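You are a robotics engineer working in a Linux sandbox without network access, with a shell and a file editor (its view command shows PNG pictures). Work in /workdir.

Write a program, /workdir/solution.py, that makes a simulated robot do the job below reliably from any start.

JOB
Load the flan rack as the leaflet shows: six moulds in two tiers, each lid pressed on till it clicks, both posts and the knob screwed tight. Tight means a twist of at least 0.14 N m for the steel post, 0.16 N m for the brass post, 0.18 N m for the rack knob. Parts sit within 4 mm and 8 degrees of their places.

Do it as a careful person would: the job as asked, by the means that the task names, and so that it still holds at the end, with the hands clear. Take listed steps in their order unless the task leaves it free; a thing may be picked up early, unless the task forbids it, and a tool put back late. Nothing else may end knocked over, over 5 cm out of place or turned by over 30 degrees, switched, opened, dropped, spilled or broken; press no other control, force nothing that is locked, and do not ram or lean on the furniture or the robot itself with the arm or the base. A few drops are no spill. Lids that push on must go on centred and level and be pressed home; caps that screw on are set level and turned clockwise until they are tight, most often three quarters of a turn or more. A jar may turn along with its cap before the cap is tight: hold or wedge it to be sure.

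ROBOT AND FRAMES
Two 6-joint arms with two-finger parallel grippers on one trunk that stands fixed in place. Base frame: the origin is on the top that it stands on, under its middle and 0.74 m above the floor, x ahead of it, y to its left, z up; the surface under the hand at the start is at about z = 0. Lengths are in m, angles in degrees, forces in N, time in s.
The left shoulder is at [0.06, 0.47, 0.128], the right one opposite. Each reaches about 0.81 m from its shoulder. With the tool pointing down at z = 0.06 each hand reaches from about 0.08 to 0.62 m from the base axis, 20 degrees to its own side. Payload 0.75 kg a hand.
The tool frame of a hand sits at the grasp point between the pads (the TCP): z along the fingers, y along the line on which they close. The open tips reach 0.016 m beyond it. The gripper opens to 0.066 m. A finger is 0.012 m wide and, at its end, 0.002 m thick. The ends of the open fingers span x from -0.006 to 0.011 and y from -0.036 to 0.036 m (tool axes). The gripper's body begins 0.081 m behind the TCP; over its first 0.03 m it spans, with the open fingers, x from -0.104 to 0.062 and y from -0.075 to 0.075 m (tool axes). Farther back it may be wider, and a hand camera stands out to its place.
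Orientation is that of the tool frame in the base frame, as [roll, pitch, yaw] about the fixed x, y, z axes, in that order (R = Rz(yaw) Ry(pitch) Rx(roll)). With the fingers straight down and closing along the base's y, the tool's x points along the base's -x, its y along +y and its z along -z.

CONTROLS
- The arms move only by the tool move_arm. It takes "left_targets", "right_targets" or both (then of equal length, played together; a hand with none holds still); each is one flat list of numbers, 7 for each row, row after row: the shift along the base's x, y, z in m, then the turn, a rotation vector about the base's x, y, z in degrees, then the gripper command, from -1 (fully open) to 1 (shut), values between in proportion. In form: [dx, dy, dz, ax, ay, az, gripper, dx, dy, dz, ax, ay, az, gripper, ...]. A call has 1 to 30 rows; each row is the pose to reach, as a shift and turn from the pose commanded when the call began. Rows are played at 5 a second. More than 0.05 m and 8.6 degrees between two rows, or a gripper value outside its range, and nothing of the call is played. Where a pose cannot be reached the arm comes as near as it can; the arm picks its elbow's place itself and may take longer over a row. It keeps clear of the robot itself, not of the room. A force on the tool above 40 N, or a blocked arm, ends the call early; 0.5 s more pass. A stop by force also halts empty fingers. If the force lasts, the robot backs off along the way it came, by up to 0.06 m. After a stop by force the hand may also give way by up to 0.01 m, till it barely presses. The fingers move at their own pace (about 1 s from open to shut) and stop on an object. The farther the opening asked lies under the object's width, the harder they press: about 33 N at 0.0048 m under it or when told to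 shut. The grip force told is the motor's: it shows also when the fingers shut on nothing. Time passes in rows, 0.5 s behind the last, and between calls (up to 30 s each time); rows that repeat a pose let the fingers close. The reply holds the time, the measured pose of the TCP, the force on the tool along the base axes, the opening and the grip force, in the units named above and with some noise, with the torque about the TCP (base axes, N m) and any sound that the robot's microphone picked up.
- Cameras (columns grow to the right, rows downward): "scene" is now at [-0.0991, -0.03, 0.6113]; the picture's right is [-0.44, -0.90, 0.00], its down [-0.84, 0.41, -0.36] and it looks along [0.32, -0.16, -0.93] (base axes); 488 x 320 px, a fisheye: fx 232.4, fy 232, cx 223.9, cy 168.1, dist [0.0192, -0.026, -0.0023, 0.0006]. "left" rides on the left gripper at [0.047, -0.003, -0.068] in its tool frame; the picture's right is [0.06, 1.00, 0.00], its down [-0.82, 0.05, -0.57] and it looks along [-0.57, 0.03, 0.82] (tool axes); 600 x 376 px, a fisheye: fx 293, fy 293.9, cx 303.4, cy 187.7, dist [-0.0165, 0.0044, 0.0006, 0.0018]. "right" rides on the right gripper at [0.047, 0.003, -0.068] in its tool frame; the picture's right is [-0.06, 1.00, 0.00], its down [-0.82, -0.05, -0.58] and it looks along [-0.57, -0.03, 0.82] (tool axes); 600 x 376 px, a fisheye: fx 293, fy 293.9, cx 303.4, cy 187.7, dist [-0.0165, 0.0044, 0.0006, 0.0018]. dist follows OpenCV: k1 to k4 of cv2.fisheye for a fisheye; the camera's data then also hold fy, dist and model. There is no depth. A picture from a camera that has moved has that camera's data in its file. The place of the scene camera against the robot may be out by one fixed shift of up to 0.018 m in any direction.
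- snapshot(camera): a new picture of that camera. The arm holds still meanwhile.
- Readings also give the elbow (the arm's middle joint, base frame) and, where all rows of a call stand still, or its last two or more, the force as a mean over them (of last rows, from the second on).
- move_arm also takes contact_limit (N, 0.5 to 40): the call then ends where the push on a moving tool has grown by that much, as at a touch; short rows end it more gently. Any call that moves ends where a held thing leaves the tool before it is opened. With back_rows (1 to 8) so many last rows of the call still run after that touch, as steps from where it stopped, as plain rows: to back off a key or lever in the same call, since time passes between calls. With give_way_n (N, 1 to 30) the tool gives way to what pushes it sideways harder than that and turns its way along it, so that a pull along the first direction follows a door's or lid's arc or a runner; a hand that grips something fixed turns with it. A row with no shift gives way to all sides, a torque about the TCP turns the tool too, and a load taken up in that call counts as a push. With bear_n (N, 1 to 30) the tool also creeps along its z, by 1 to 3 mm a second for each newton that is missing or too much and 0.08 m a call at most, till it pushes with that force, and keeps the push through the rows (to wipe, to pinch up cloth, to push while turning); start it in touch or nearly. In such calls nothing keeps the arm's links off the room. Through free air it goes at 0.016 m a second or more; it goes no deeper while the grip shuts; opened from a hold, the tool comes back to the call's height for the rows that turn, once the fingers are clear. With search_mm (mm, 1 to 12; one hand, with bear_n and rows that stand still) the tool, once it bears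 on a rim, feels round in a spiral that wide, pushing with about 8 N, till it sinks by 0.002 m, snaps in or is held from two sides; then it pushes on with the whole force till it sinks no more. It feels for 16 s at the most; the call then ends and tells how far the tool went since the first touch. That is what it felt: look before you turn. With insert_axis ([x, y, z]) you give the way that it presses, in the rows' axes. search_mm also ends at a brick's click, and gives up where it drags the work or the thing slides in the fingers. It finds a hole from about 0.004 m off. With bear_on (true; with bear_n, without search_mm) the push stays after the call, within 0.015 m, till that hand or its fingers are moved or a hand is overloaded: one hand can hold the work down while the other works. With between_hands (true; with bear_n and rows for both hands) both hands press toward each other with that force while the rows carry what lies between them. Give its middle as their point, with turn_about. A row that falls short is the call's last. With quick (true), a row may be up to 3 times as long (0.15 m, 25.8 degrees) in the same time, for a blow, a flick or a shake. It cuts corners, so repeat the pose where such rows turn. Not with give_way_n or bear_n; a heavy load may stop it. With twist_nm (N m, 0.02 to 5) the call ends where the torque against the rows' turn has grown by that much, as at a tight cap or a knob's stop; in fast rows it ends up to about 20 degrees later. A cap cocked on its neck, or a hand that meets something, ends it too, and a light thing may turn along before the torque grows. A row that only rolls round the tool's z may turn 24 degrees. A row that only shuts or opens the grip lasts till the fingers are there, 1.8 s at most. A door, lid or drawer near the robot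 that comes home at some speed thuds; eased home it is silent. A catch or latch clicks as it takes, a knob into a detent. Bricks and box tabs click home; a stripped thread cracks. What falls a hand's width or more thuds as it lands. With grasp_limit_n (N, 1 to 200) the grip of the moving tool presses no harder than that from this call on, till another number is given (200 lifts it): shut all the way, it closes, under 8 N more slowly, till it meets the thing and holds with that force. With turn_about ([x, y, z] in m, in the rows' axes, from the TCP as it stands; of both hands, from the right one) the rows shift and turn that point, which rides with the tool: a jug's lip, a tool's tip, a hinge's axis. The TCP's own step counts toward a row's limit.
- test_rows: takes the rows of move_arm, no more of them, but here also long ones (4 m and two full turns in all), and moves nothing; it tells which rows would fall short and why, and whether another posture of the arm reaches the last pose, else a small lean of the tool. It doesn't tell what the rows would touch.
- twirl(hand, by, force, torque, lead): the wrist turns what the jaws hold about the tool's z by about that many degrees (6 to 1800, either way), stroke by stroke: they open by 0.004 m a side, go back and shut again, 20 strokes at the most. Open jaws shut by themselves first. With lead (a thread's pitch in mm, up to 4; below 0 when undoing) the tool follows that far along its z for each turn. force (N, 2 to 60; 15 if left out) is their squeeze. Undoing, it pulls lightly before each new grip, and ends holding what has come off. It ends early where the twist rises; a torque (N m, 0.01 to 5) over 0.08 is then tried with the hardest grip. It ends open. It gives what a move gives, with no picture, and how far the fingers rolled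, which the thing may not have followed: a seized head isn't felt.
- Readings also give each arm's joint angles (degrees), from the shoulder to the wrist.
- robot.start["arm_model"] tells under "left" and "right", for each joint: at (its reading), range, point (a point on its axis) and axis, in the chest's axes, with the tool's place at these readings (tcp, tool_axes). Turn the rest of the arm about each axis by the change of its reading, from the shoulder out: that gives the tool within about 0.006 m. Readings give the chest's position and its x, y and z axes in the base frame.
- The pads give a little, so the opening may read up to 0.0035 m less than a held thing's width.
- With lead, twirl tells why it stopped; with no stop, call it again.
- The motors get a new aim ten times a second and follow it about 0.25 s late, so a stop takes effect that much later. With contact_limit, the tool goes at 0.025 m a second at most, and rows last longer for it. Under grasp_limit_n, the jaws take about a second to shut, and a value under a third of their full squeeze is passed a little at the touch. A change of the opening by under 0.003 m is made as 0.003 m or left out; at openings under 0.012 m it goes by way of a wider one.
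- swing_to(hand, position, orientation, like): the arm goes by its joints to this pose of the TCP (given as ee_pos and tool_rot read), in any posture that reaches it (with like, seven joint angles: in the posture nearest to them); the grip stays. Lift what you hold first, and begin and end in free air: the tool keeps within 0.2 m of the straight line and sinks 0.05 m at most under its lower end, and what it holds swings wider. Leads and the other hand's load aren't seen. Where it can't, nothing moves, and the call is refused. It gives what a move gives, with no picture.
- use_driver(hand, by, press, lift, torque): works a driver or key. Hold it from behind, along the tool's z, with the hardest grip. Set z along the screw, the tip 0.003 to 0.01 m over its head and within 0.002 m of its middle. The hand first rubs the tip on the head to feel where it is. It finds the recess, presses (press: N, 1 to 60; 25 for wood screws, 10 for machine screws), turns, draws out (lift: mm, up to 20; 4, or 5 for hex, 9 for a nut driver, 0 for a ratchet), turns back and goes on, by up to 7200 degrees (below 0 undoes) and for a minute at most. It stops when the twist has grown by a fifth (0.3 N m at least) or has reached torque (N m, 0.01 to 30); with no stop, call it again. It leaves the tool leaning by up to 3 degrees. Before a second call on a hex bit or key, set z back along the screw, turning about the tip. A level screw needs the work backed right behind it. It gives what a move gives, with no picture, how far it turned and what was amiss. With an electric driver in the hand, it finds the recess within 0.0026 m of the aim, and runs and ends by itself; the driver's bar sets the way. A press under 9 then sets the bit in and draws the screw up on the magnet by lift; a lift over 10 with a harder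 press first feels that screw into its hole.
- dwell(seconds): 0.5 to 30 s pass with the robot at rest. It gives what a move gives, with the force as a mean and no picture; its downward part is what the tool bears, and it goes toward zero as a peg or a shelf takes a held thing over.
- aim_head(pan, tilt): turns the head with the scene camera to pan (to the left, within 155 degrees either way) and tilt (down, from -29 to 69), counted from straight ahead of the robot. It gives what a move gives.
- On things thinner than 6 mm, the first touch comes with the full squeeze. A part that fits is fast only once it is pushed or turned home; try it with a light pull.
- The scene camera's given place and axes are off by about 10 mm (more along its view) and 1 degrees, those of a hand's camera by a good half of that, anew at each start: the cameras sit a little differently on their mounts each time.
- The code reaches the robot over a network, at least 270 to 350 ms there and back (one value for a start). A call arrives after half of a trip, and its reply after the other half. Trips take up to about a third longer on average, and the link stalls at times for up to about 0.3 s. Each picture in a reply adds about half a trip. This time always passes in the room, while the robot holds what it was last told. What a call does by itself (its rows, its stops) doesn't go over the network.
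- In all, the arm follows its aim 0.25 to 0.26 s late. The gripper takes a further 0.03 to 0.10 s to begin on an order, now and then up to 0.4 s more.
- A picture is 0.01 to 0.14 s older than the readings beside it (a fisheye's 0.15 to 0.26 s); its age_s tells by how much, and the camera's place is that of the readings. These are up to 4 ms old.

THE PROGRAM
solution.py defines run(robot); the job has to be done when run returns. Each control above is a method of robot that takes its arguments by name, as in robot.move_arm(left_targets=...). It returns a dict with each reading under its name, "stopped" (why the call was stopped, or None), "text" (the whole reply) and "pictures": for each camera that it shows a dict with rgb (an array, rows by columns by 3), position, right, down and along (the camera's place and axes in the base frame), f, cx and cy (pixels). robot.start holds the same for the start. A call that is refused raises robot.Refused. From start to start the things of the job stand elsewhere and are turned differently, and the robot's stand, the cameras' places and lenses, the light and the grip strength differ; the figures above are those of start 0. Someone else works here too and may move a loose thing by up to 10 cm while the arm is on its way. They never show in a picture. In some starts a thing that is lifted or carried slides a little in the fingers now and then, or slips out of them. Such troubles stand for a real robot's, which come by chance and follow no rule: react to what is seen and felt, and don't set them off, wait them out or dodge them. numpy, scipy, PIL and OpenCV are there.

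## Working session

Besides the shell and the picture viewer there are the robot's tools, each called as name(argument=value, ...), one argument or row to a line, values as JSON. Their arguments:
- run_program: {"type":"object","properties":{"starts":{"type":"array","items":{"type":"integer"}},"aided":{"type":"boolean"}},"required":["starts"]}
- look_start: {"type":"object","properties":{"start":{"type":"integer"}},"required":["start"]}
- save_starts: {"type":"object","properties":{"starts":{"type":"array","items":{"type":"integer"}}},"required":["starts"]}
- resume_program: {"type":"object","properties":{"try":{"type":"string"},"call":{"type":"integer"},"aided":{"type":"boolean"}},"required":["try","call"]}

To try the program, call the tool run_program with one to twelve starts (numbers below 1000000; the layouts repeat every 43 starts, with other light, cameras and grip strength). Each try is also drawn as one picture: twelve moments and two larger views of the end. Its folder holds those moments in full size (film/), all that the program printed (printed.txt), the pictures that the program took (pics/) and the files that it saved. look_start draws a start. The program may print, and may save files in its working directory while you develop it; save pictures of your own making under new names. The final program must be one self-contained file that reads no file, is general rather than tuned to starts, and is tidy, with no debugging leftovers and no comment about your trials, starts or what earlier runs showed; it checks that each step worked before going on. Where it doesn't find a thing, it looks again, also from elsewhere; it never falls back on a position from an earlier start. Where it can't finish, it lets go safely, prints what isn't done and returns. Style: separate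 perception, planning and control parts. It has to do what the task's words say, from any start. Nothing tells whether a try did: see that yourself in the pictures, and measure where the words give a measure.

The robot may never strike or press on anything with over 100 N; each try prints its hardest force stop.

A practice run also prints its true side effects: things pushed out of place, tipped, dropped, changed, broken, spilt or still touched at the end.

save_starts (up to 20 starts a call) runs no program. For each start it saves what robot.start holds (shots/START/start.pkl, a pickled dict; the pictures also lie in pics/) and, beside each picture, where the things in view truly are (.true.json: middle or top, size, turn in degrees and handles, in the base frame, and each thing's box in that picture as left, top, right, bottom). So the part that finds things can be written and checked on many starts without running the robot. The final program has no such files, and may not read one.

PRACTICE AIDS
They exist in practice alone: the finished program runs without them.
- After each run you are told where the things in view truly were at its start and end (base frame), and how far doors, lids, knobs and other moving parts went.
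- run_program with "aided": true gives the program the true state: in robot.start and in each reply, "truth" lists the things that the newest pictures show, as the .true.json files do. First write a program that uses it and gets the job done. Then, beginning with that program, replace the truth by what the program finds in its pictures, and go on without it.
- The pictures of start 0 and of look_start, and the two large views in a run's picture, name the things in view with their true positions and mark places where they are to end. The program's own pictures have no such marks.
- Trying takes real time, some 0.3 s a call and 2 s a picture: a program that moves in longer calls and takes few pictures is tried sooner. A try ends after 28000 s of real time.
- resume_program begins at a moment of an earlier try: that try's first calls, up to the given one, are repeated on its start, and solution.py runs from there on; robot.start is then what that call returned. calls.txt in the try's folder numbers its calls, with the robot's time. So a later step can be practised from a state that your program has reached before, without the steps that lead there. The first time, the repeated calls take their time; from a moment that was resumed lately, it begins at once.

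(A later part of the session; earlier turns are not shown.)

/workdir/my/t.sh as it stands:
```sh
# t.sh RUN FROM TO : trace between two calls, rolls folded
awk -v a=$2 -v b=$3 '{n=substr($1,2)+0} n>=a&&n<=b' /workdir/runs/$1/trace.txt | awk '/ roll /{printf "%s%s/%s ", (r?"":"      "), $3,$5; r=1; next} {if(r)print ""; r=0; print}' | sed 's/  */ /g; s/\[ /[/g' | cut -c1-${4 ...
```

run_program(
  starts=[90,95,100,104],
  aided=true,
)

```text
start 90: the program ran to its end; ended at 4682 s after 2130 calls; force stops 16, the hardest at 61 N; side effects: flan shelf is still touched; picture: runs/036_start90/film.png
truly, at the start (base frame, m): flan rack base middle [0.322, -0.122, 0.013], turned -99.0 degrees; flan mould middle [0.103, 0.187, 0.021], turned 84.0 degrees; flan mould middle [0.233, 0.223, 0.027], turned 69.0 degrees; flan mould middle [0.221, 0.105, 0.027], turned -118.0 degrees; flan mould middle [0.298, 0.05, 0.027], turned -90.0 degrees; flan mould middle [0.457, 0.043, 0.027], turned -120.0 degrees; flan mould middle [0.545, 0.17, 0.021], turned 175.0 degrees; rack shelf middle [0.406, 0.232, 0.013], turned -90.0 degrees; rack cover middle [0.406, -0.472, 0.013], turned -90.0 degrees; mould lid middle [0.233, -0.53, 0.017], turned -90.0 degrees; mould lid middle [0.233, -0.44, 0.017], turned -90.0 degrees; mould lid middle [0.127, -0.298, 0.011], turned 1.0 degrees; mould lid middle [0.298, -0.29, 0.017], turned -90.0 degrees; mould lid middle [0.384, -0.29, 0.017], turned -90.0 degrees; mould lid middle [0.468, -0.29, 0.017], turned -90.0 degrees; steel post middle [0.312, 0.118, 0.052], turned -90.0 degrees
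truly, at the end (base frame, m): flan rack base middle [0.327, -0.118, 0.013], turned -98.0 degrees; flan mould middle [0.271, -0.111, 0.035], turned 67.0 degrees; flan mould middle [0.233, 0.223, 0.027], turned 69.0 degrees; flan mould middle [0.347, -0.17, 0.035], turned -148.0 degrees; flan mould middle [0.361, -0.075, 0.035], turned -97.0 degrees; flan mould middle [0.458, 0.042, 0.027], turned -120.0 degrees; flan mould middle [0.545, 0.17, 0.021], turned 175.0 degrees; rack shelf middle [0.327, -0.118, 0.09], turned 97.0 degrees; rack cover middle [0.4, -0.474, 0.013], turned -88.0 degrees; mould lid middle [0.23, -0.538, 0.017], turned -88.0 degrees; mould lid middle [0.361, -0.075, 0.062], turned -17.0 degrees; mould lid middle [0.271, -0.111, 0.062], turned -6.0 degrees; mould lid middle [0.287, -0.296, 0.017], turned -87.0 degrees; mould lid middle [0.456, -0.29, 0.017], turned -88.0 degrees; steel post middle [0.327, -0.118, 0.06], turned -140.0 degrees; brass post middle [0.231, -0.193, 0.01], turned -124.0 degrees
 after the sto
#1488 Trouble: the right arm was stopped: stopped in row 6 (right hand): the force on the tool passed its limit at 40 N (the readings are from after the sto
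#1544 Trouble: the right arm was stopped: stopped in row 2 (right hand): the force on the tool passed its limit at 52 N (the readings are from after the sto
#1600 Trouble: the right arm was stopped: stopped in row 2 (right hand): the force on the tool passed its limit at 48 N (the readings are from after the sto
#1662 Trouble: the right arm was stopped: stopped in row 3 (right hand): the force on the tool passed its limit at 54 N (the readings are from after the sto
#1724 Trouble: the right arm was stopped: stopped in row 3 (right hand): the force on the tool passed its limit at 58 N (the readings are from after the sto
#1779 Trouble: the right arm was stopped: stopped in row 25 (right hand): the force on the tool passed its limit at 52 N (the readings are from after the st
#1834 Trouble: the right arm was stopped: stopped in row 25 (right hand): the force on the tool passed its limit at 54 N (the readings are from after the st
#1891 Trouble: the right arm was stopped: stopped in row 3 (right hand): the force on the tool passed its limit at 48 N (the readings are from after the sto
#1953 Trouble: the right arm was stopped: stopped in row 4 (right hand): the force on the tool passed its limit at 47 N (the readings are from after the sto
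#2014 Trouble: the right arm was stopped: stopped in row 3 (right hand): the force on the tool passed its limit at 61 N (the readings are from after the sto
#2070 Trouble: the right arm was stopped: stopped in row 2 (right hand): the force on the tool passed its limit at 56 N (the readings are from after the sto
#2130 Trouble: the right arm was stopped: stopped in row 5 (right hand): the force on the tool passed its limit at 43 N (the readings are from after the sto
ve exception, another exception occurred:

Traceback (most recent call last):
  File "solution.py", line 2552, in run
    try: _job(REC)
         ~~~~^^^^^
  File "solution.py", line 2370, in run
    job.work()
    ~~~~~~~~^^
  File "solution.py", line 2454, in outer
    r = inner(self, *a, **kw)
  File "solution.py", line 2357, in work
    print('Trouble: %s.' % trouble)
    ~~~~~^^^^^^^^^^^^^^^^^^^^^^^^^^
  File "solution.py", line 2404, in print
    if len(_TROUBLES) > _MOST[0]: raise RuntimeError('enough')
                                  ^^^^^^^^^^^^^^^^^^^^^^^^^^^^
RuntimeError: enough

start 95: the program ran to its end; ended at 2489 s after 1034 calls; force stops 0; side effects: none; picture: runs/036_start95/film.png
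truly, at the start (base frame, m): flan rack base middle [0.227, -0.129, 0.013], turned -97.0 degrees; flan mould middle [0.234, 0.195, 0.027], turned -178.0 degrees; flan mould middle [0.14, 0.2, 0.021], turned 123.0 degrees; flan mould middle [0.233, 0.11, 0.027], turned -90.0 degrees; flan mould middle [0.298, 0.05, 0.027], turned -90.0 degrees; flan mould middle [0.384, 0.05, 0.027], turned -90.0 degrees; flan mould middle [0.46, 0.085, 0.027], turned 1.0 degrees; rack shelf middle [0.406, 0.232, 0.013], turned -90.0 degrees; rack cover middle [0.406, -0.472, 0.013], turned -90.0 degrees; mould lid middle [0.233, -0.53, 0.017], turned -90.0 degrees; mould lid middle [0.233, -0.44, 0.017], turned -90.0 degrees; mould lid middle [0.054, -0.31, 0.011], turned -65.0 degrees; mould lid middle [0.298, -0.29, 0.017], turned -90.0 degrees; mould lid middle [0.384, -0.29, 0.017], turned -90.0 degrees; mould lid middle [0.468, -0.29, 0.017], turned -90.0 degrees; steel post middle [0.312, 0.118, 0.052], turned -90.0 degrees
truly, at the end (base frame, m): flan rack base middle [0.227, -0.129, 0.013], turned -97.0 degrees; flan mould middle [0.171, -0.121, 0.035], turned 159.0 degrees; flan mould middle [0.14, 0.2, 0.021], turned 123.0 degrees; flan mould middle [0.249, -0.181, 0.035], turned -111.0 degrees; flan mould middle [0.261, -0.084, 0.035], turned -77.0 degrees; flan mould middle [0.384, 0.05, 0.027], turned -90.0 degrees; flan mould middle [0.46, 0.085, 0.027], turned 1.0 degrees; rack shelf middle [0.406, 0.232, 0.013], turned -90.0 degrees; rack cover middle [0.406, -0.472, 0.013], turned -90.0 degrees; mould lid middle [0.26, -0.084, 0.063], turned -49.0 degrees; mould lid middle [0.249, -0.181, 0.062], turned -48.0 degrees; mould lid middle [0.054, -0.31, 0.011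], turned -65.0 degrees; mould lid middle [0.298, -0.29, 0.017], turned -90.0 degrees; mould lid middle [0.171, -0.121, 0.062], turned -32.0 degrees; mould lid middle [0.468, -0.29, 0.017], turned -90.0 degrees; steel post middle [0.208, -0.192, 0.024], turned -4.0 degrees
#239 Trouble: test drop.
#322 Trouble: test drop.
#368 Trouble: the steel post is not where it was seen.
#412 Trouble: the steel post is not where it was seen.
#454 Trouble: no steel post is in view.
#498 Trouble: the steel post is not where it was seen.
#542 Trouble: the steel post is not where it was seen.
#584 Trouble: no steel post is in view.
#628 Trouble: the steel post is not where it was seen.
#672 Trouble: the steel post is not where it was seen.
#714 Trouble: no steel post is in view.
#758 Trouble: the steel post is not where it was seen.
#823 Trouble: the steel post is not where it was seen.
#865 Trouble: no steel post is in view.
#907 Trouble: no steel post is in view.
#949 Trouble: no steel post is in view.
#991 Trouble: no steel post is in view.
#1033 Trouble: no steel post is in view.
#1034 Not done: put on a steel post, put on a shelf, put on a brass post, put on a cover.

start 100: the program ran to its end; ended at 3387 s after 1534 calls; force stops 0; side effects: none; picture: runs/036_start100/film.png
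truly, at the start (base frame, m): flan rack base middle [0.374, -0.065, 0.013], turned 90.0 degrees; flan mould middle [0.233, 0.34, 0.027], turned -90.0 degrees; flan mould middle [0.233, 0.25, 0.027], turned -90.0 degrees; flan mould middle [0.215, 0.172, 0.027], turned 174.0 degrees; flan mould middle [0.298, 0.1, 0.027], turned -90.0 degrees; flan mould middle [0.384, 0.1, 0.027], turned -90.0 degrees; flan mould middle [0.468, 0.1, 0.027], turned -90.0 degrees; rack shelf middle [0.38, 0.284, 0.013], turned -90.0 degrees; rack cover middle [0.406, -0.422, 0.013], turned -90.0 degrees; mould lid middle [0.224, -0.486, 0.017], turned -179.0 degrees; mould lid middle [0.233, -0.39, 0.017], turned -90.0 degrees; mould lid middle [0.121, -0.27, 0.011], turned 43.0 degrees; mould lid middle [0.298, -0.24, 0.017], turned -90.0 degrees; mould lid middle [0.384, -0.24, 0.017], turned -90.0 degrees; mould lid middle [0.468, -0.24, 0.017], turned -90.0 degrees; steel post middle [0.312, 0.168, 0.052], turned -90.0 degrees
truly, at the end (base frame, m): flan rack base middle [0.374, -0.065, 0.013], turned 90.0 degrees; flan mould middle [0.233, 0.34, 0.027], turned -90.0 degrees; flan mould middle [0.346, -0.113, 0.035], turned -131.0 degrees; flan mould middle [0.346, -0.017, 0.035], turned 176.0 degrees; flan mould middle [0.298, 0.1, 0.027], turned -90.0 degrees; flan mould middle [0.468, 0.1, 0.027], turned -90.0 degrees; rack shelf middle [0.21, 0.11, 0.035], turned -119.0 degrees; rack cover middle [0.406, -0.422, 0.013], turned -90.0 degrees; mould lid middle [0.224, -0.486, 0.017], turned -179.0 degrees; mould lid middle [0.346, -0.017, 0.062], turned -52.0 degrees; mould lid middle [0.43, -0.065, 0.062], turned 2.0 degrees; mould lid middle [0.298, -0.24, 0.017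], turned -90.0 degrees; mould lid middle [0.346, -0.113, 0.062], turned -74.0 degrees; mould lid middle [0.468, -0.24, 0.017], turned -90.0 degrees; steel post middle [0.374, -0.065, 0.06], turned -125.0 degrees; brass post middle [0.312, -0.308, 0.046], turned -90.0 degrees
#287 Trouble: test drop.
#366 Trouble: test drop.
#442 Trouble: the steel post is not where it was seen.
#726 Trouble: test drop.
#769 Trouble: no shelf is in view.
#811 Trouble: no shelf is in view.
#857 Trouble: the shelf is not where it was seen.
#899 Trouble: no shelf is in view.
#941 Trouble: no shelf is in view.
#983 Trouble: no shelf is in view.
#1025 Trouble: no shelf is in view.
#1067 Trouble: no shelf is in view.
#1113 Trouble: the shelf is not where it was seen.
#1155 Trouble: no shelf is in view.
#1197 Trouble: no shelf is in view.
#1239 Trouble: no shelf is in view.
#1281 Trouble: no shelf is in view.
#1323 Trouble: no shelf is in view.
#1365 Trouble: no shelf is in view.
#1407 Trouble: no shelf is in view.
#1449 Trouble: no shelf is in view.
#1491 Trouble: no shelf is in view.
#1533 Trouble: no shelf is in view.
#1534 Not done: put on a shelf, put on a brass post, put on a cover.

start 104: the program ran to its end; ended at 3324 s after 1463 calls; force stops 0; side effects: none; picture: runs/036_start104/film.png
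truly, at the start (base frame, m): flan rack base middle [0.269, -0.071, 0.013], turned -88.0 degrees; flan mould middle [0.233, 0.34, 0.027], turned -90.0 degrees; flan mould middle [0.119, 0.256, 0.021], turned 109.0 degrees; flan mould middle [0.251, 0.213, 0.027], turned -1.0 degrees; flan mould middle [0.254, 0.09, 0.027], turned 5.0 degrees; flan mould middle [0.38, 0.133, 0.027], turned -20.0 degrees; flan mould middle [0.468, 0.1, 0.027], turned -90.0 degrees; rack shelf middle [0.406, 0.282, 0.013], turned -90.0 degrees; rack cover middle [0.406, -0.422, 0.013], turned -90.0 degrees; mould lid middle [0.233, -0.48, 0.017], turned -90.0 degrees; mould lid middle [0.259, -0.393, 0.017], turned -30.0 degrees; mould lid middle [0.071, -0.237, 0.011], turned -30.0 degrees; mould lid middle [0.298, -0.24, 0.017], turned -90.0 degrees; mould lid middle [0.384, -0.24, 0.017], turned -90.0 degrees; mould lid middle [0.468, -0.24, 0.017], turned -90.0 degrees; steel post middle [0.312, 0.168, 0.052], turned -90.0 degrees
truly, at the end (base frame, m): flan rack base middle [0.269, -0.071, 0.013], turned -88.0 degrees; flan mould middle [0.295, -0.022, 0.035], turned -121.0 degrees; flan mould middle [0.119, 0.256, 0.021], turned 109.0 degrees; flan mould middle [0.251, 0.213, 0.027], turned -1.0 degrees; flan mould middle [0.298, -0.119, 0.035], turned -13.0 degrees; flan mould middle [0.213, -0.073, 0.035], turned -47.0 degrees; flan mould middle [0.468, 0.1, 0.027], turned -90.0 degrees; rack shelf middle [0.269, -0.071, 0.091], turned -105.0 degrees; rack cover middle [0.406, -0.422, 0.013], turned -90.0 degrees; mould lid middle [0.213, -0.073, 0.062], turned -8.0 degrees; mould lid middle [0.298, -0.119, 0.062], turned 11.0 degrees; mould lid middle [0.295, -0.022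, 0.062], turned -37.0 degrees; mould lid middle [0.299, -0.236, 0.017], turned -102.0 degrees; mould lid middle [0.384, -0.24, 0.017], turned -90.0 degrees; mould lid middle [0.468, -0.24, 0.017], turned -90.0 degrees; steel post middle [0.269, -0.071, 0.06], turned -14.0 degrees
#245 Trouble: test drop.
#333 Trouble: test drop.
#574 Trouble: test drop.
#671 Trouble: test drop.
#774 Trouble: the rack is not where it was seen.
#830 Trouble: test drop.
#874 Trouble: no brass post is in view.
#916 Trouble: no brass post is in view.
#958 Trouble: no brass post is in view.
#1000 Trouble: no brass post is in view.
#1042 Trouble: no brass post is in view.
#1084 Trouble: no brass post is in view.
#1126 Trouble: no brass post is in view.
#1168 Trouble: no brass post is in view.
#1210 Trouble: no brass post is in view.
#1252 Trouble: no brass post is in view.
#1294 Trouble: no brass post is in view.
#1336 Trouble: no brass post is in view.
#1378 Trouble: no brass post is in view.
#1420 Trouble: no brass post is in view.
#1462 Trouble: no brass post is in view.
#1463 Not done: put on a brass post, put on a cover.
```

```bash
cd /workdir; ls runs | tail -5; grep -n "DROP\|LANDED\|!!\|lying\|===" runs/036_start90/trace.txt | sed 's/  */ /g; s/\[ /[/g' | cut -c1-190 | sed -n 8,75p
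```

```text
035_start62
036_start100
036_start104
036_start90
036_start95
119:#221 === t 440 cpu 35 put on a lid 5
141:#251 === t 491 cpu 37 put on a steel post 4
150:#263 DROP steel post row 6 of 12 hand [149.7 43.8 98.3] from base 244 []
151:#263 !! Trouble: test drop.
155:#306 lying steel post pics 18 sup 0.63 mid [177.9 69.2 20.1] axis [-95.5 -8.4 -28.4] (array([174., 70., 17.]), 109, -77.0)
157:#306 LANDED steel post seen 306 (array([174., 70., 17.]), 'tilt', 109, 'from base 242') base [322. -122. 13.] -99.00 believed [array([221.9, 73.1, 33.2])]
158:#306 === t 607 cpu 54 put on a steel post 4
160:#314 lying steel post pics 4 sup 0.71 mid [181.3 71.4 21.6] axis [-95.6 -6.7 -28.4] (array([174., 70., 17.]), 109, -77.0)
168:#330 === t 679 cpu 56 put on a steel post 4
170:#340 lying steel post pics 5 sup 0.81 mid [107.1 -203.9 12.4] axis [31.7 -94.8 -1.3] (array([99., -208., 9.]), 90, 17.0)
175:#347 !! Trouble: the right arm was stopped: stopped in row 6 (right hand): the held thing left the tool; the commanded pose is now the measured one.
179:#392 lying steel post pics 18 sup 0.71 mid [109.3 -209.1 11.3] axis [30.9 -95.1 -1.4] (array([101., -210., 10.]), 90, 17.0)
181:#392 === t 813 cpu 74 put on a steel post 4
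183:#402 lying steel post pics 5 sup 0.81 mid [108.8 -206.6 11.4] axis [31.7 -94.7 -5.2] (array([101., -210., 10.]), 90, 17.0)
192:#420 === t 895 cpu 77 put on a steel post 4
202:#436 DROP steel post row 8 of 15 hand [319.7 -134.4 150.4] from base 18 ['snap']
203:#436 !! Trouble: test drop.
207:#480 lying steel post pics 18 sup 0.71 mid [236.5 -216.2 9.8] axis [-84.3 -53.8 -1.3] (array([223., -219., 10.]), 90, -57.0)
209:#480 LANDED steel post seen 480 (array([223., -219., 10.]), 'tilt', 90, 'from base 139') base [322. -122. 13.] -99.00 believed [array([275.3, -191.5, 10.4])]
210:#480 === t 1021 cpu 93 put on a steel post 4
212:#490 lying steel post pics 5 sup 0.73 mid [230.9 -217.9 11.2] axis [-84.4 -53.7 1.3] (array([223., -219., 10.]), 90, -57.0)
217:#510 !! Trouble: the fingers do not get round the steel post.
221:#553 lying steel post pics 18 sup 0.73 mid [234.3 -217.3 10.2] axis [-85.3 -52.2 1.4] (array([223., -219., 10.]), 90, -57.0)
223:#553 === t 1183 cpu 112 put on a steel post 4
225:#563 lying steel post pics 5 sup 0.75 mid [231.6 -217.4 10.8] axis [-83.8 -54.4 2.6] (array([223., -219., 10.]), 90, -57.0)
234:#585 === t 1272 cpu 114 put on a steel post 4
253:#610 === t 1315 cpu 116 tighten the steel post 4
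379:#748 === t 1492 cpu 117 put on a shelf 3
389:#768 DROP shelf row 5 of 19 hand [359.5 49.4 119.8] from base 175 []
390:#768 !! Trouble: test drop.
395:#811 LANDED shelf seen 811 (array([381., 126., 13.]), 'tilt', 0, 'from base 255') base [322. -122. 13.] -99.00 believed [array([388., 132., 6.])]
396:#811 === t 1626 cpu 133 put on a shelf 3
427:#873 !! Trouble: the shelf does not sit in its place.
432:#914 === t 1838 cpu 149 put on a shelf 3
444:#931 === t 1882 cpu 152 put on a shelf 3
475:#984 !! Trouble: the shelf does not sit in its place.
481:#1026 === t 2072 cpu 168 put on a shelf 3
493:#1047 === t 2122 cpu 171 put on a shelf 3
512:#1077 === t 2191 cpu 186 put on a brass post 2
522:#1090 DROP brass post row 4 of 15 hand [316.8 -224.6 170.8] from base 104 []
523:#1090 !! Trouble: test drop.
527:#1134 lying brass post pics 18 sup 0.80 mid [345.7 -308. 12.2] axis [-93. 36.6 1.3] None
529:#1134 LANDED brass post seen 0 None base [322. -122. 13.] -99.00 believed [array([383.4, -322.8, 11.6])]
530:#1134 === t 2312 cpu 198 put on a brass post 2
532:#1144 lying brass post pics 5 sup 0.90 mid [365.5 -315.5 13.5] axis [93.4 -35.8 -0. ] None
533:#1144 === t 2346 cpu 199 put on a brass post 2
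535:#1154 lying brass post pics 5 sup 0.91 mid [365.6 -315.6 12.7] axis [93. -36.6 1.3] None
544:#1171 === t 2408 cpu 202 put on a brass post 2
554:#1185 DROP brass post row 6 of 16 hand [250.5 -153.5 171.2] from base 86 []
555:#1185 !! Trouble: test drop.
559:#1229 lying brass post pics 18 sup 0.66 mid [240.2 -193.5 10.8] axis [82.9 -55.9 -1.3] None
561:#1229 LANDED brass post seen 0 None base [322. -122. 13.] -99.00 believed [array([206.6, -170.8, 11.4])]
562:#1229 === t 2528 cpu 214 put on a brass post 2
564:#1239 lying brass post pics 5 sup 0.86 mid [238.7 -192.6 10.8] axis [83.4 -55.2 -1.3] None
567:#1247 !! Trouble: the right arm was stopped: stopped in row 3 (right hand): the force on the tool passed its limit at 59 N (the readings are from after the stop); the commanded pose is n
571:#1291 lying brass post pics 18 sup 0.67 mid [238.5 -191.8 11.6] axis [81.3 -58. 5.2] None
573:#1291 === t 2673 cpu 228 put on a brass post 2
575:#1301 lying brass post pics 5 sup 0.85 mid [238.9 -192. 9.9] axis [83.8 -54.4 -2.6] None
578:#1309 !! Trouble: the right arm was stopped: stopped in row 3 (right hand): the force on the tool passed its limit at 49 N (the readings are from after the stop); the commanded pose is n
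582:#1353 lying brass post pics 18 sup 0.67 mid [239.3 -193.3 11.1] axis [81.3 -58.1 4. ] None
584:#1353 === t 2818 cpu 241 put on a brass post 2
586:#1363 lying brass post pics 5 sup 0.83 mid [240.5 -194.1 10.9] axis [84.2 -53.6 -5.2] None
589:#1371 !! Trouble: the right arm was stopped: stopped in row 2 (right hand): the force on the tool passed its limit at 50 N (the readings are from after the stop); the commanded pose is n
593:#1415 lying brass post pics 18 sup 0.67 mid [240.4 -193.2 10.6] axis [81.9 -57.3 2.6] None
595:#1415 === t 2961 cpu 254 put on a brass post 2
597:#1425 lying brass post pics 5 sup 0.85 mid [239.5 -192.9 10.2] axis [83.8 -54.4 -4. ] None
600:#1431 !! Trouble: the right arm was stopped: stopped in row 4 (right hand): the force on the tool passed its limit at 53 N (the readings are from after the stop); the commanded pose is n
604:#1475 lying brass post pics 18 sup 0.65 mid [239.9 -192.8 10.5] axis [82.3 -56.6 -4. ] None
```

View /workdir/runs/036_start90/film.png

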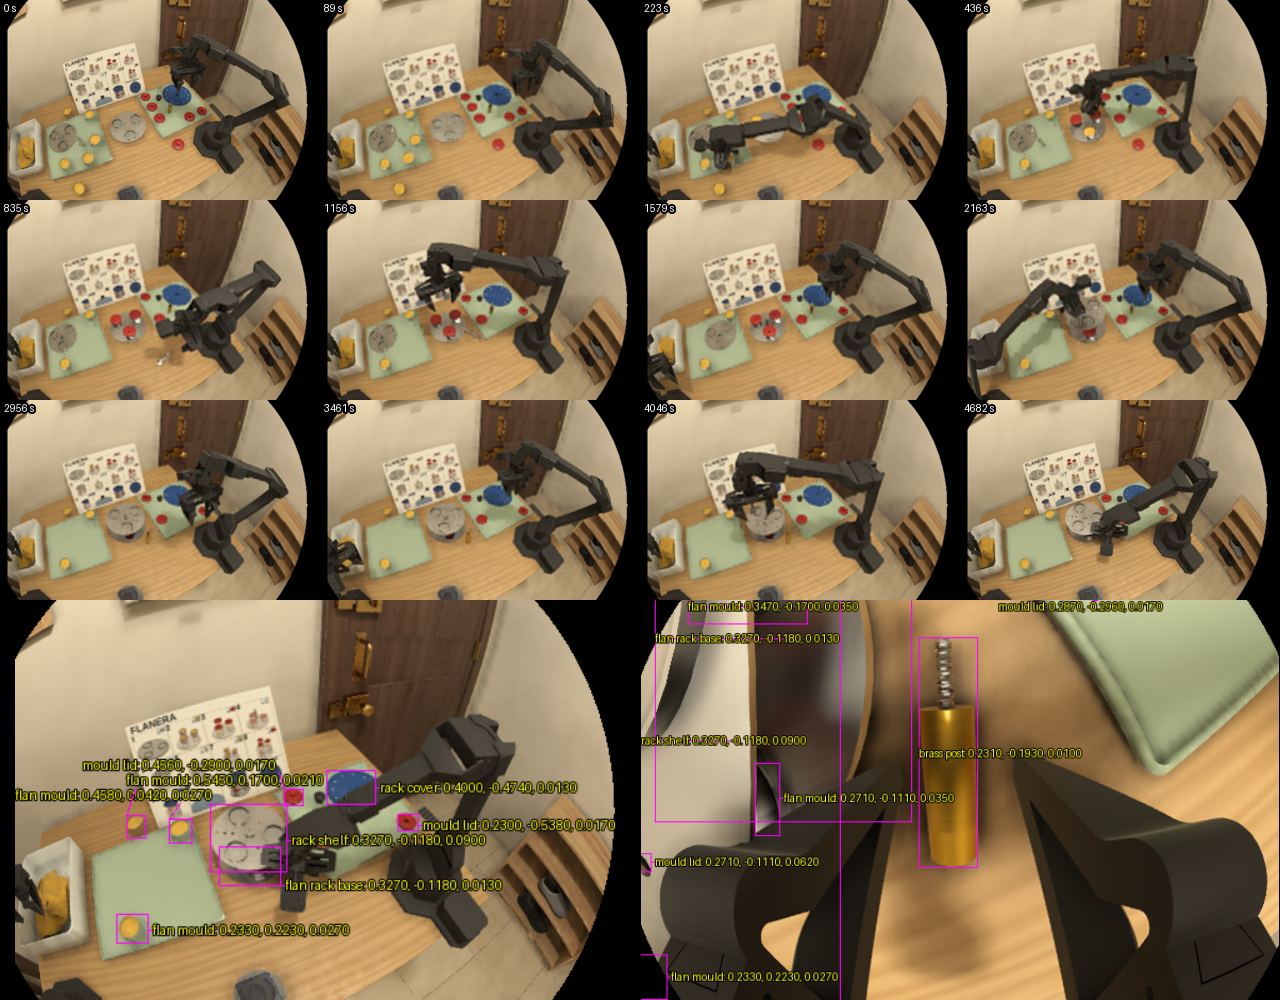

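```bash
cd /workdir && for s in 95 100 104; do echo == $s; grep "DROP\|LANDED\|!!\|lying\|choose" runs/036_start$s/trace.txt | sed 's/  */ /g; s/\[ /[/g' | grep -v "choose .* mould\|choose .* lid" | cut -c1-200 | head -$([ $s = 95 ] && echo 22 || echo 34); done
```

```text
== 95
#225 choose left steel post at [312. 116. 6.] lean 0 yaw -50 cost 0 spot [148. 12.] seat [225.6 -128.3 14.6]
#239 DROP steel post row 5 of 12 hand [159.8 13.2 97.9] from base 156 []
#239 !! Trouble: test drop.
#282 lying steel post pics 18 sup 0.58 mid [197.6 29.7 18.9] axis [-73.8 -66.5 11.7] (array([200., 33., 21.]), 83, -76.0)
#282 LANDED steel post seen 282 (array([200., 33., 21.]), 'tilt', 83, 'from base 164') base [227. -129. 13.] -97.00 believed [array([231.6, 60.2, 13.5])]
#282 choose right steel post at [231.6 60.2 13.5] lean 50 yaw 42 cost 13 spot [120. -240.] seat [227.3 -132.2 13.2]
#292 lying steel post pics 5 sup 0.69 mid [202. 35.5 20.9] axis [-77.5 -62.7 7.8] (array([200., 33., 21.]), 83, -76.0)
#306 choose right steel post at [120. -240. 0.] lean 0 yaw 80 cost 40 spot None seat [227.3 -132.2 13.2]
#322 DROP steel post row 5 of 12 hand [218.5 -128.5 151.5] from base 7 ['snap']
#322 !! Trouble: test drop.
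#366 LANDED steel post seen 366 (array([178., -180., 60.]), 'tilt', 0, 'from base 71') base [227. -129. 13.] -97.00 believed [array([172., -188., 0.])]
#366 choose right steel post at [172. -188. 0.] lean 0 yaw 70 cost 0 spot [172. -188.] seat [226.4 -128.9 13.6]
#368 !! Trouble: the steel post is not where it was seen.
#410 lying steel post pics 18 sup 0.21 mid [400.1 363.3 22.2] axis [99.8 -1.7 -6.5] (array([178., -180., 60.]), 0, -39.0)
#410 choose right steel post at [176. -152. 0.] lean 12 yaw 100 cost 315 spot [176. -152.] seat [226.6 -129.7 15.2]
#412 !! Trouble: the steel post is not where it was seen.
#454 lying steel post pics 18 sup 0.12 mid [431.6 -608.4 10.4] axis [99.9 -4.3 -1.3] (array([178., -180., 60.]), 0, -39.0)
#454 !! Trouble: no steel post is in view.
#496 choose right steel post at [174. -188. 0.] lean 0 yaw 100 cost 1 spot [174. -188.] seat [226.5 -129.2 13.9]
#498 !! Trouble: the steel post is not where it was seen.
#540 lying steel post pics 18 sup 0.20 mid [354.8 362.9 15.9] axis [-99.9 -0.8 -5.2] (array([178., -180., 60.]), 0, -39.0)
#540 choose right steel post at [178. -152. 0.] lean 12 yaw 100 cost 685 spot [178. -152.] seat [227.4 -131.9 12.8]
== 100
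#275 choose left steel post at [316. 164. 6.] lean 0 yaw -50 cost 0 spot [220. -2.] seat [374.8 -68.4 14.2]
#287 DROP steel post row 5 of 14 hand [215.3 57.8 97.9] from base 203 []
#287 !! Trouble: test drop.
#330 lying steel post pics 18 sup 0.57 mid [205.8 52.7 19.2] axis [-24.6 -95.2 18.2] (array([203., 59., 22.]), 82, -29.0)
#330 LANDED steel post seen 330 (array([203., 59., 22.]), 'tilt', 82, 'from base 211') base [374. -65. 13.] 90.00 believed [array([217.1, 96.5, 10.8])]
#330 choose left steel post at [217.1 96.5 10.8] lean 58 yaw -104 cost 13 spot [54. 230.] seat [377.2 -69.5 14.9]
#341 lying steel post pics 5 sup 0.73 mid [205.2 55. 19.9] axis [-24.8 -96.2 11.7] (array([203., 59., 22.]), 82, -29.0)
#355 choose left steel post at [54. 230. 0.] lean 0 yaw -90 cost 0 spot [210. -26.] seat [377.2 -69.5 14.9]
#366 DROP steel post row 9 of 16 hand [209.4 -10.7 96.7] from base 178 []
#366 !! Trouble: test drop.
#409 lying steel post pics 18 sup 0.72 mid [187.3 2.9 11.4] axis [57.4 -81.9 -1.3] (array([185., 5., 10.]), 90, 36.0)
#409 LANDED steel post seen 409 (array([185., 5., 10.]), 'tilt', 90, 'from base 202') base [374. -65. 13.] 90.00 believed [array([160.9, 40.6, 11.9])]
#409 choose right steel post at [160.9 40.6 11.9] lean 50 yaw 125 cost 15 spot [98. -252.] seat [376.9 -68.9 14.4]
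#419 lying steel post pics 5 sup 0.78 mid [185.8 5.5 10.8] axis [57.4 -81.9 -1.3] (array([185., 5., 10.]), 90, 36.0)
#438 choose right steel post at [98. -252. 0.] lean 0 yaw 80 cost 41 spot None seat [376.9 -68.9 14.4]
#442 !! Trouble: the steel post is not where it was seen.
#484 lying steel post pics 18 sup 0.46 mid [99.3 -277. 18.6] axis [7.8 99.3 9.2] (array([101., -282., 10.]), 90, -4.0)
#484 choose right steel post at [95.7 -322.6 14.4] lean 58 yaw 85 cost 12 spot [110. -176.] seat [376. -68.1 12.4]
#494 lying steel post pics 5 sup 0.79 mid [99.5 -279.8 11.5] axis [-7.8 -99.7 -0. ] (array([101., -282., 10.]), 90, -4.0)
#494 choose right steel post at [103.1 -234. 11.5] lean 90 yaw 86 cost 60 spot [121.8 -150.3] seat [376. -68.1 12.4]
#504 lying steel post pics 5 sup 0.79 mid [99.2 -280.9 12. ] axis [-8.7 -99.6 -0. ] (array([101., -282., 10.]), 90, -4.0)
#520 choose right steel post at [121.8 -150.3 9.5] lean 50 yaw 108 cost 14 spot [82. -188.] seat [376. -68.1 12.4]
#530 lying steel post pics 5 sup 0.79 mid [136.9 -192.8 11.9] axis [30. -95.3 3.9] (array([138., -195., 10.]), 90, 19.0)
#548 choose right steel post at [82. -188. 0.] lean 0 yaw 90 cost 41 spot None seat [376. -68.1 12.4]
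#709 choose left shelf at [390. 280. 6.] lean 4 yaw -20 cost 12 spot [188. -98.] seat [375. -68.6 81.5]
#726 DROP shelf row 9 of 21 hand [252.8 26.7 126.8] from base 155 []
#726 !! Trouble: test drop.
#769 LANDED shelf seen 769 (array([210., 110., 35.]), 'tilt', 19, 'from base 240') base [374. -65. 13.] 90.00 believed []
#769 !! Trouble: no shelf is in view.
#811 !! Trouble: no shelf is in view.
#853 choose right shelf at [426. -354. 6.] lean 0 yaw 37 cost 126 spot None seat [375.5 -68. 80.2]
#857 !! Trouble: the shelf is not where it was seen.
#899 !! Trouble: no shelf is in view.
#941 !! Trouble: no shelf is in view.
== 104
#228 choose left steel post at [308. 162. 6.] lean 0 yaw -50 cost 0 spot [146. 22.] seat [266.2 -74.3 14. ]
#245 DROP steel post row 6 of 13 hand [156. 22.9 99.1] from base 147 []
#245 !! Trouble: test drop.
#288 lying steel post pics 18 sup 0.47 mid [-77.6 161.5 19.8] axis [-37.4 -92.7 2.6] (array([-83., 165., 9.]), 90, 157.0)
#288 LANDED steel post seen 288 (array([-83., 165., 9.]), 'tilt', 90, 'from base 424') base [269. -71. 13.] -88.00 believed [array([-60.4, 204.2, 18.6])]
#288 choose left steel post at [-60.4 204.2 18.6] lean 58 yaw -112 cost 12 spot [96. 128.] seat [264.6 -75.6 11.5]
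#299 lying steel post pics 5 sup 0.44 mid [-87.5 161.1 11.2] axis [-36.5 -92.8 -7.8] (array([-83., 165., 9.]), 90, 157.0)
#317 choose left steel post at [96. 128. 0.] lean 0 yaw -80 cost 0 spot [148. 36.] seat [264.6 -75.6 11.5]
#333 DROP steel post row 4 of 12 hand [163.1 52.7 97.2] from base 163 []
#333 !! Trouble: test drop.
#376 LANDED steel post seen 376 (array([154., 121., 46.]), 'tilt', 0, 'from base 224') base [269. -71. 13.] -88.00 believed [array([150., 116., 0.])]
#376 choose left steel post at [150. 116. 0.] lean 0 yaw -80 cost 0 spot [148. 28.] seat [264.6 -75.2 12.4]
#395 choose right steel post at [148. 28. 0.] lean 0 yaw 80 cost 37 spot None seat [264.6 -75.2 12.4]
#556 choose left shelf at [406. 276. 6.] lean 8 yaw -70 cost 36 spot None seat [265.6 -75.4 82.1]
#574 DROP shelf row 13 of 19 hand [269.1 -78.5 169.2] from base 6 []
#574 !! Trouble: test drop.
#617 LANDED shelf seen 617 (array([325., 93., 17.]), 'tilt', 3, 'from base 173') base [269. -71. 13.] -88.00 believed [array([326., 90., 6.])]
#617 choose left shelf at [326. 90. 6.] lean 8 yaw -65 cost 34 spot None seat [265.1 -76.5 78.4]
#655 choose right brass post at [308. -312. 6.] lean 0 yaw 30 cost 0 spot None seat [264.6 -74.7 94.3]
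#671 DROP brass post row 4 of 15 hand [280.1 -162.1 172. ] from base 87 []
#671 !! Trouble: test drop.
#715 lying brass post pics 18 sup 0.82 mid [261.8 -179.7 18.4] axis [4.3 99.5 -9.2] None
#715 LANDED brass post seen 0 None base [269. -71. 13.] -88.00 believed [array([260. , -220. , 22.1])]
#715 choose right brass post at [260. -220. 22.1] lean 104 yaw -92 cost 197 spot [21.2 -160.2] seat [265.5 -76.1 94.4]
#725 lying brass post pics 5 sup 0.87 mid [262.3 -177.6 16.7] axis [4.3 99.7 -6.6] None
#739 choose right brass post at [21.2 -160.2 9.5] lean 50 yaw 144 cost 17 spot [82. -318.] seat [265.5 -76.1 94.4]
#749 lying brass post pics 5 sup 0.87 mid [48.2 -178.2 10.2] axis [81.4 -58. -4. ] None
#771 choose right brass post at [82. -318. 0.] lean 0 yaw 30 cost 7 spot None seat [265.5 -76.1 94.4]
#774 !! Trouble: the rack is not where it was seen.
#816 choose right brass post at [84. -314. 0.] lean 0 yaw 60 cost 2 spot None seat [265.8 -75.5 96.7]
#830 DROP brass post row 11 of 17 hand [261.7 -71.9 193.3] from base 5 []
#830 !! Trouble: test drop.
#874 lying brass post pics 18 sup 0.09 mid [421.1 -543. 9.5] axis [100. 0. 0.] None
#874 LANDED brass post seen 0 None base [269. -71. 13.] -88.00 believed []
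```

```bash
cd /workdir && sh my/t.sh 036_start90 330 350 190 | grep -v "stops so far\|  dip\|sight_rack\|stock"; sh my/t.sh 036_start90 480 512 190 | grep -v "stops so far\|sight_rack\|stock"; sh my/t.sh 036_start90 811 1077 190 | grep -v "stops so far\|settle\| dip\|sight_rack\|stock"
```

```text
#330 laid down [('steel post', 90)]
#330 === t 679 cpu 56 put on a steel post 4
#330 choose right steel post at [93.8 -160.3 9.5] lean 50 yaw 108 cost 13 spot [54. -266.] seat [330.7 -121.7 13.5]
#340 lying steel post pics 5 sup 0.81 mid [107.1 -203.9 12.4] axis [31.7 -94.8 -1.3] (array([99., -208., 9.]), 90, 17.0)
#343 settle n 0 [-0.1 -0.3] z 26.40 tilt [0.2 0. ] elbow 158
#344 settle n 0 [0.2 -0.1] z -0.30 tilt [-0.4 0.3] elbow 159
#346 shut gap 18.10 N 32.10
#347 > move_arm stopped in row 6 (right hand): the held thing left the tool; the commanded pose is now the measured one
#347 !! Trouble: the right arm was stopped: stopped in row 6 (right hand): the held thing left the tool; the commanded pose is now the measured one.
#480 lying steel post pics 18 sup 0.71 mid [236.5 -216.2 9.8] axis [-84.3 -53.8 -1.3] (array([223., -219., 10.]), 90, -57.0)
#480 LANDED steel post seen 480 (array([223., -219., 10.]), 'tilt', 90, 'from base 139') base [322. -122. 13.] -99.00 believed [array([275.3, -191.5, 10.4])]
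#480 === t 1021 cpu 93 put on a steel post 4
#480 choose right steel post at [275.3 -191.5 10.4] lean 50 yaw 33 cost 23 spot [60. -314.] seat [329.1 -122.6 12.6]
#490 lying steel post pics 5 sup 0.73 mid [230.9 -217.9 11.2] axis [-84.4 -53.7 1.3] (array([223., -219., 10.]), 90, -57.0)
#493 settle n 0 [-0.2 -0.1] z 27.18 tilt [0.1 -0.2] elbow 153
#501 settle n 6 [1.7 2.3] z 4.85 tilt [2.3 1.5] elbow 154
#504 dip -4.85 [2. 2.4] z 4.66 n 3 bias 2.02
#510 settle n 6 [3.7 2. ] z 5.09 tilt [3.8 4. ] elbow 153
#510 !! Trouble: the fingers do not get round the steel post.
#811 LANDED shelf seen 811 (array([381., 126., 13.]), 'tilt', 0, 'from base 255') base [322. -122. 13.] -99.00 believed [array([388., 132., 6.])]
#811 === t 1626 cpu 133 put on a shelf 3
#811 choose left shelf at [388. 132. 6.] lean 28 yaw -72 cost 91 spot None seat [331. -120.8 81.7]
#814 preview seat shift [0. -0. 0.]
#816 sight shelf shot 816 sup 0.83 369 d [2.5 -4.5 0.5] [-0. 0. -0.]
#818 sight shelf shot 818 sup 0.72 224 d [-0.7 -0.3 -0.1] [-0. 0.1 -0. ]
#822 shut gap 20.90 N 31.60
#823 took left shelf at [383.8 127.2 6.4] lean 24 yaw -62 cost 91 true [379. 128.] z 23.0 tilt 0 yaw -92.0
#825 sight_held shelf shot 825 sup 0.57 155 d [-0.7 1.3 -0.5] [-0. -0.3 0.2]
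#831 lowered [0.8 -0.9 1.3] [] 
#831 release: foot [328.1 -123.5 83.3] tilt 0.4 q [66.7 49.7 37.8 -1.2 68.3 1.3] true [323. -123.] z 82.0 tilt 0 yaw -90.0 r 1.4 ang 24.0 dyaw 9.0 base [322. -122.] -99.0
#836 sight shelf shot 836 sup 0.76 317 d [1.1 0. 1.3] [-0.1 0.1 6.5]
#842 shut gap 20.80 N 32.30
#848 lowered [1.3 -1.8 1.6] [] 
#848 release: foot [328.5 -124.6 83.7] tilt 0.8 q [66.9 48. 41.2 -1.8 65.4 2. ] true [322. -123.] z 81.0 tilt 0 yaw -90.0 r 1.0 ang -21.0 dyaw 9.0 base [322. -122.] -99.0
#853 sight shelf shot 853 sup 0.78 316 d [0.8 -0.5 1.4] [-0.1 0. 7.7]
#864 shut gap 20.80 N 31.80
#868 lowered [0.3 -0.1 2.6] [] 
#868 release: foot [327.4 -122.7 84.7] tilt 0.4 q [66.9 48.2 40.7 -1.8 66.8 2. ] true [321. -122.] z 82.0 tilt 0 yaw -96.0 r 1.0 ang 9.0 dyaw 3.0 base [322. -122.] -99.0
#873 sight shelf shot 873 sup 0.84 347 d [-0.3 1.7 1.3] [-0.1 0. 7.7]
#873 !! Trouble: the shelf does not sit in its place.
#914 === t 1838 cpu 149 put on a shelf 3
#914 choose left shelf at [326.8 -120.8 83.3] lean 28 yaw -79 cost 93 spot [384.5 127.5] seat [327.1 -122.5 82. ]
#917 sight shelf shot 917 sup 0.76 328 d [4. -10.2 0. ] [-0.2 0.2 0. ]
#919 sight shelf shot 919 sup 0.66 198 d [-0. 0.3 -0.1] [-0.2 0.1 0.1]
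#923 shut gap 21.40 N 31.40
#924 took left shelf at [326.7 -120.7 83.3] lean 28 yaw -79 cost 92 true [321. -121.] z 107.0 tilt 0 yaw -90.0 r 1.4 ang -36.0 dyaw 9.0 base [322. -122.] -99.0
#924 laying home [384.5 127.5 6.5] tilt 0
#926 sight_held shelf shot 926 sup 0.60 176 d [-0.3 0.7 -0.6] [-0.3 0.3 -0.3]
#928 release: foot [384. 126.5 6.6] tilt 0.4 q [39.6 19.6 107.6 31.2 36.2 -65.7] true [381. 126.] z 6.0 tilt 0 yaw -93.0
#931 laid down []
#931 === t 1882 cpu 152 put on a shelf 3
#931 choose right shelf at [384.5 127.5 6.5] lean 28 yaw 58 cost 95 spot None seat [327.1 -122.5 82. ]
#934 preview seat shift [0. 0. 0.]
#936 sight shelf shot 936 sup 0.83 382 d [-4.3 0.6 0. ] [0.1 -0. -1.1]
#938 sight shelf shot 938 sup 0.74 270 d [-0.5 -0.1 -0.1] [0.1 -0. 0. ]
#942 shut gap 20.60 N 31.50
#943 took right shelf at [387.7 127.9 6.4] lean 28 yaw 57 cost 99 true [381. 125.] z 20.0 tilt 1 yaw -93.0
#945 sight_held shelf shot 945 sup 0.70 204 d [0.1 0.2 -0.9] [0.4 -0.2 -0.1]
#951 lowered [0.1 1.2 1.4] [] 
#951 release: foot [330.8 -118.5 82.8] tilt 0.5 q [52.5 3.7 114.4 -0.2 36.4 0.1] true [322. -121.] z 76.0 tilt 3 yaw -104.0 r 1.0 ang 39.0 dyaw -5.0 base [322. -122.] -99.0
#956 sight shelf shot 956 sup 0.83 359 d [0.7 -0.4 1.5] [-0.1 -0. -7.2]
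#961 shut gap 20.20 N 32.40
#965 lowered [-0.3 -0.4 1.3] [] 
#965 release: foot [330.3 -120.1 82.7] tilt 0.5 q [52.2 3.5 115.1 0.4 35.7 -0.8] true [323. -121.] z 81.0 tilt 1 yaw -102.0 r 1.4 ang -6.0 dyaw -3.0 base [322. -122.] -99.0
#970 sight shelf shot 970 sup 0.85 371 d [0.5 0.2 1.2] [-0.2 0. -4.4]
#975 shut gap 20.60 N 32.10
#979 lowered [-1.1 0.3 1. ] [] 
#979 release: foot [329.5 -119.4 82.4] tilt 0.4 q [52.6 3.3 115.1 -0.3 35.6 0.6] true [322. -121.] z 82.0 tilt 0 yaw -104.0 r 1.0 ang 39.0 dyaw -5.0 base [322. -122.] -99.0
#984 sight shelf shot 984 sup 0.83 355 d [1. 0.2 1.5] [-0.2 -0. -7.3]
#984 !! Trouble: the shelf does not sit in its place.
#1026 === t 2072 cpu 168 put on a shelf 3
#1026 choose left shelf at [331.5 -119.5 82.9] lean 28 yaw -84 cost 95 spot [388.2 128. ] seat [330.6 -119.7 81.4]
#1029 sight shelf shot 1029 sup 0.78 329 d [4.3 -7.5 0.2] [-0.2 0.1 0.7]
#1031 sight shelf shot 1031 sup 0.69 215 d [-0.1 0.3 0.1] [-0.1 0.1 0. ]
#1039 shut gap 20.20 N 32.50
#1040 took left shelf at [327.8 -120.7 83.1] lean 28 yaw -83 cost 109 true [322. -121.] z 105.0 tilt 1 yaw -106.0 r 1.0 ang 39.0 dyaw -7.0 base [322. -122.] -99.0
#1040 laying home [388.2 128. 6.5] tilt 0
#1042 sight_held shelf shot 1042 sup 0.66 190 d [-0.3 0.7 -2.5] [0.4 -0.4 -2.2]
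#1044 release: foot [388.7 126.7 6.7] tilt 0.4 q [41.1 18.3 109.8 27.5 30.3 -51.9] true [386. 126.] z 6.0 tilt 0 yaw -95.0
#1047 laid down []
#1047 === t 2122 cpu 171 put on a shelf 3
#1047 choose left shelf at [388.2 128. 6.5] lean 28 yaw 37 cost 101 spot None seat [330.6 -119.7 81.4]
#1049 preview seat shift [-0. 0. 0.]
#1051 sight shelf shot 1051 sup 0.24 105 d [9.2 2. 2.9] [0.1 -0.5 -4.4]
#1051 search_fallen shelf shot 1051 sup 0.83 376 d [0.7 -1.8 -0.3] [-0.2 0.2 55.9]
#1053 sight shelf shot 1053 sup 0.70 223 d [0. 0. 0.2] [-0.3 0.1 0. ]
#1057 shut gap 21.50 N 32.20
#1058 took left shelf at [388.9 126.2 6.4] lean 28 yaw 36 cost 101 true [385. 128.] z 21.0 tilt 1 yaw -95.0
#1060 sight_held shelf shot 1060 sup 0.64 185 d [-0.2 0.2 -1.5] [0.3 0.6 2. ]
#1072 lowered [-0.2 -0.2 1.2] [] 
#1072 release: foot [327.1 -122.7 83.2] tilt 0.6 q [63. 45.9 46.2 11.9 62. -27.3] true [322. -123.] z 82.0 tilt 0 yaw 143.0 r 1.0 ang -21.0 dyaw 2.0 base [322. -122.] -99.0
#1077 sight shelf shot 1077 sup 0.83 354 d [0.4 -0.2 1.1] [-0. -0. -0.1]
#1077 placed true [322. -123.] z 82.0 tilt 0 yaw 143.0 r 1.0 ang -21.0 dyaw 2.0 base [322. -122.] -99.0
#1077 === t 2191 cpu 186 put on a brass post 2
#1077 choose right brass post at [312. -364. 6.] lean 0 yaw 20 cost 0 spot None seat [327.3 -122.3 96. ]
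```

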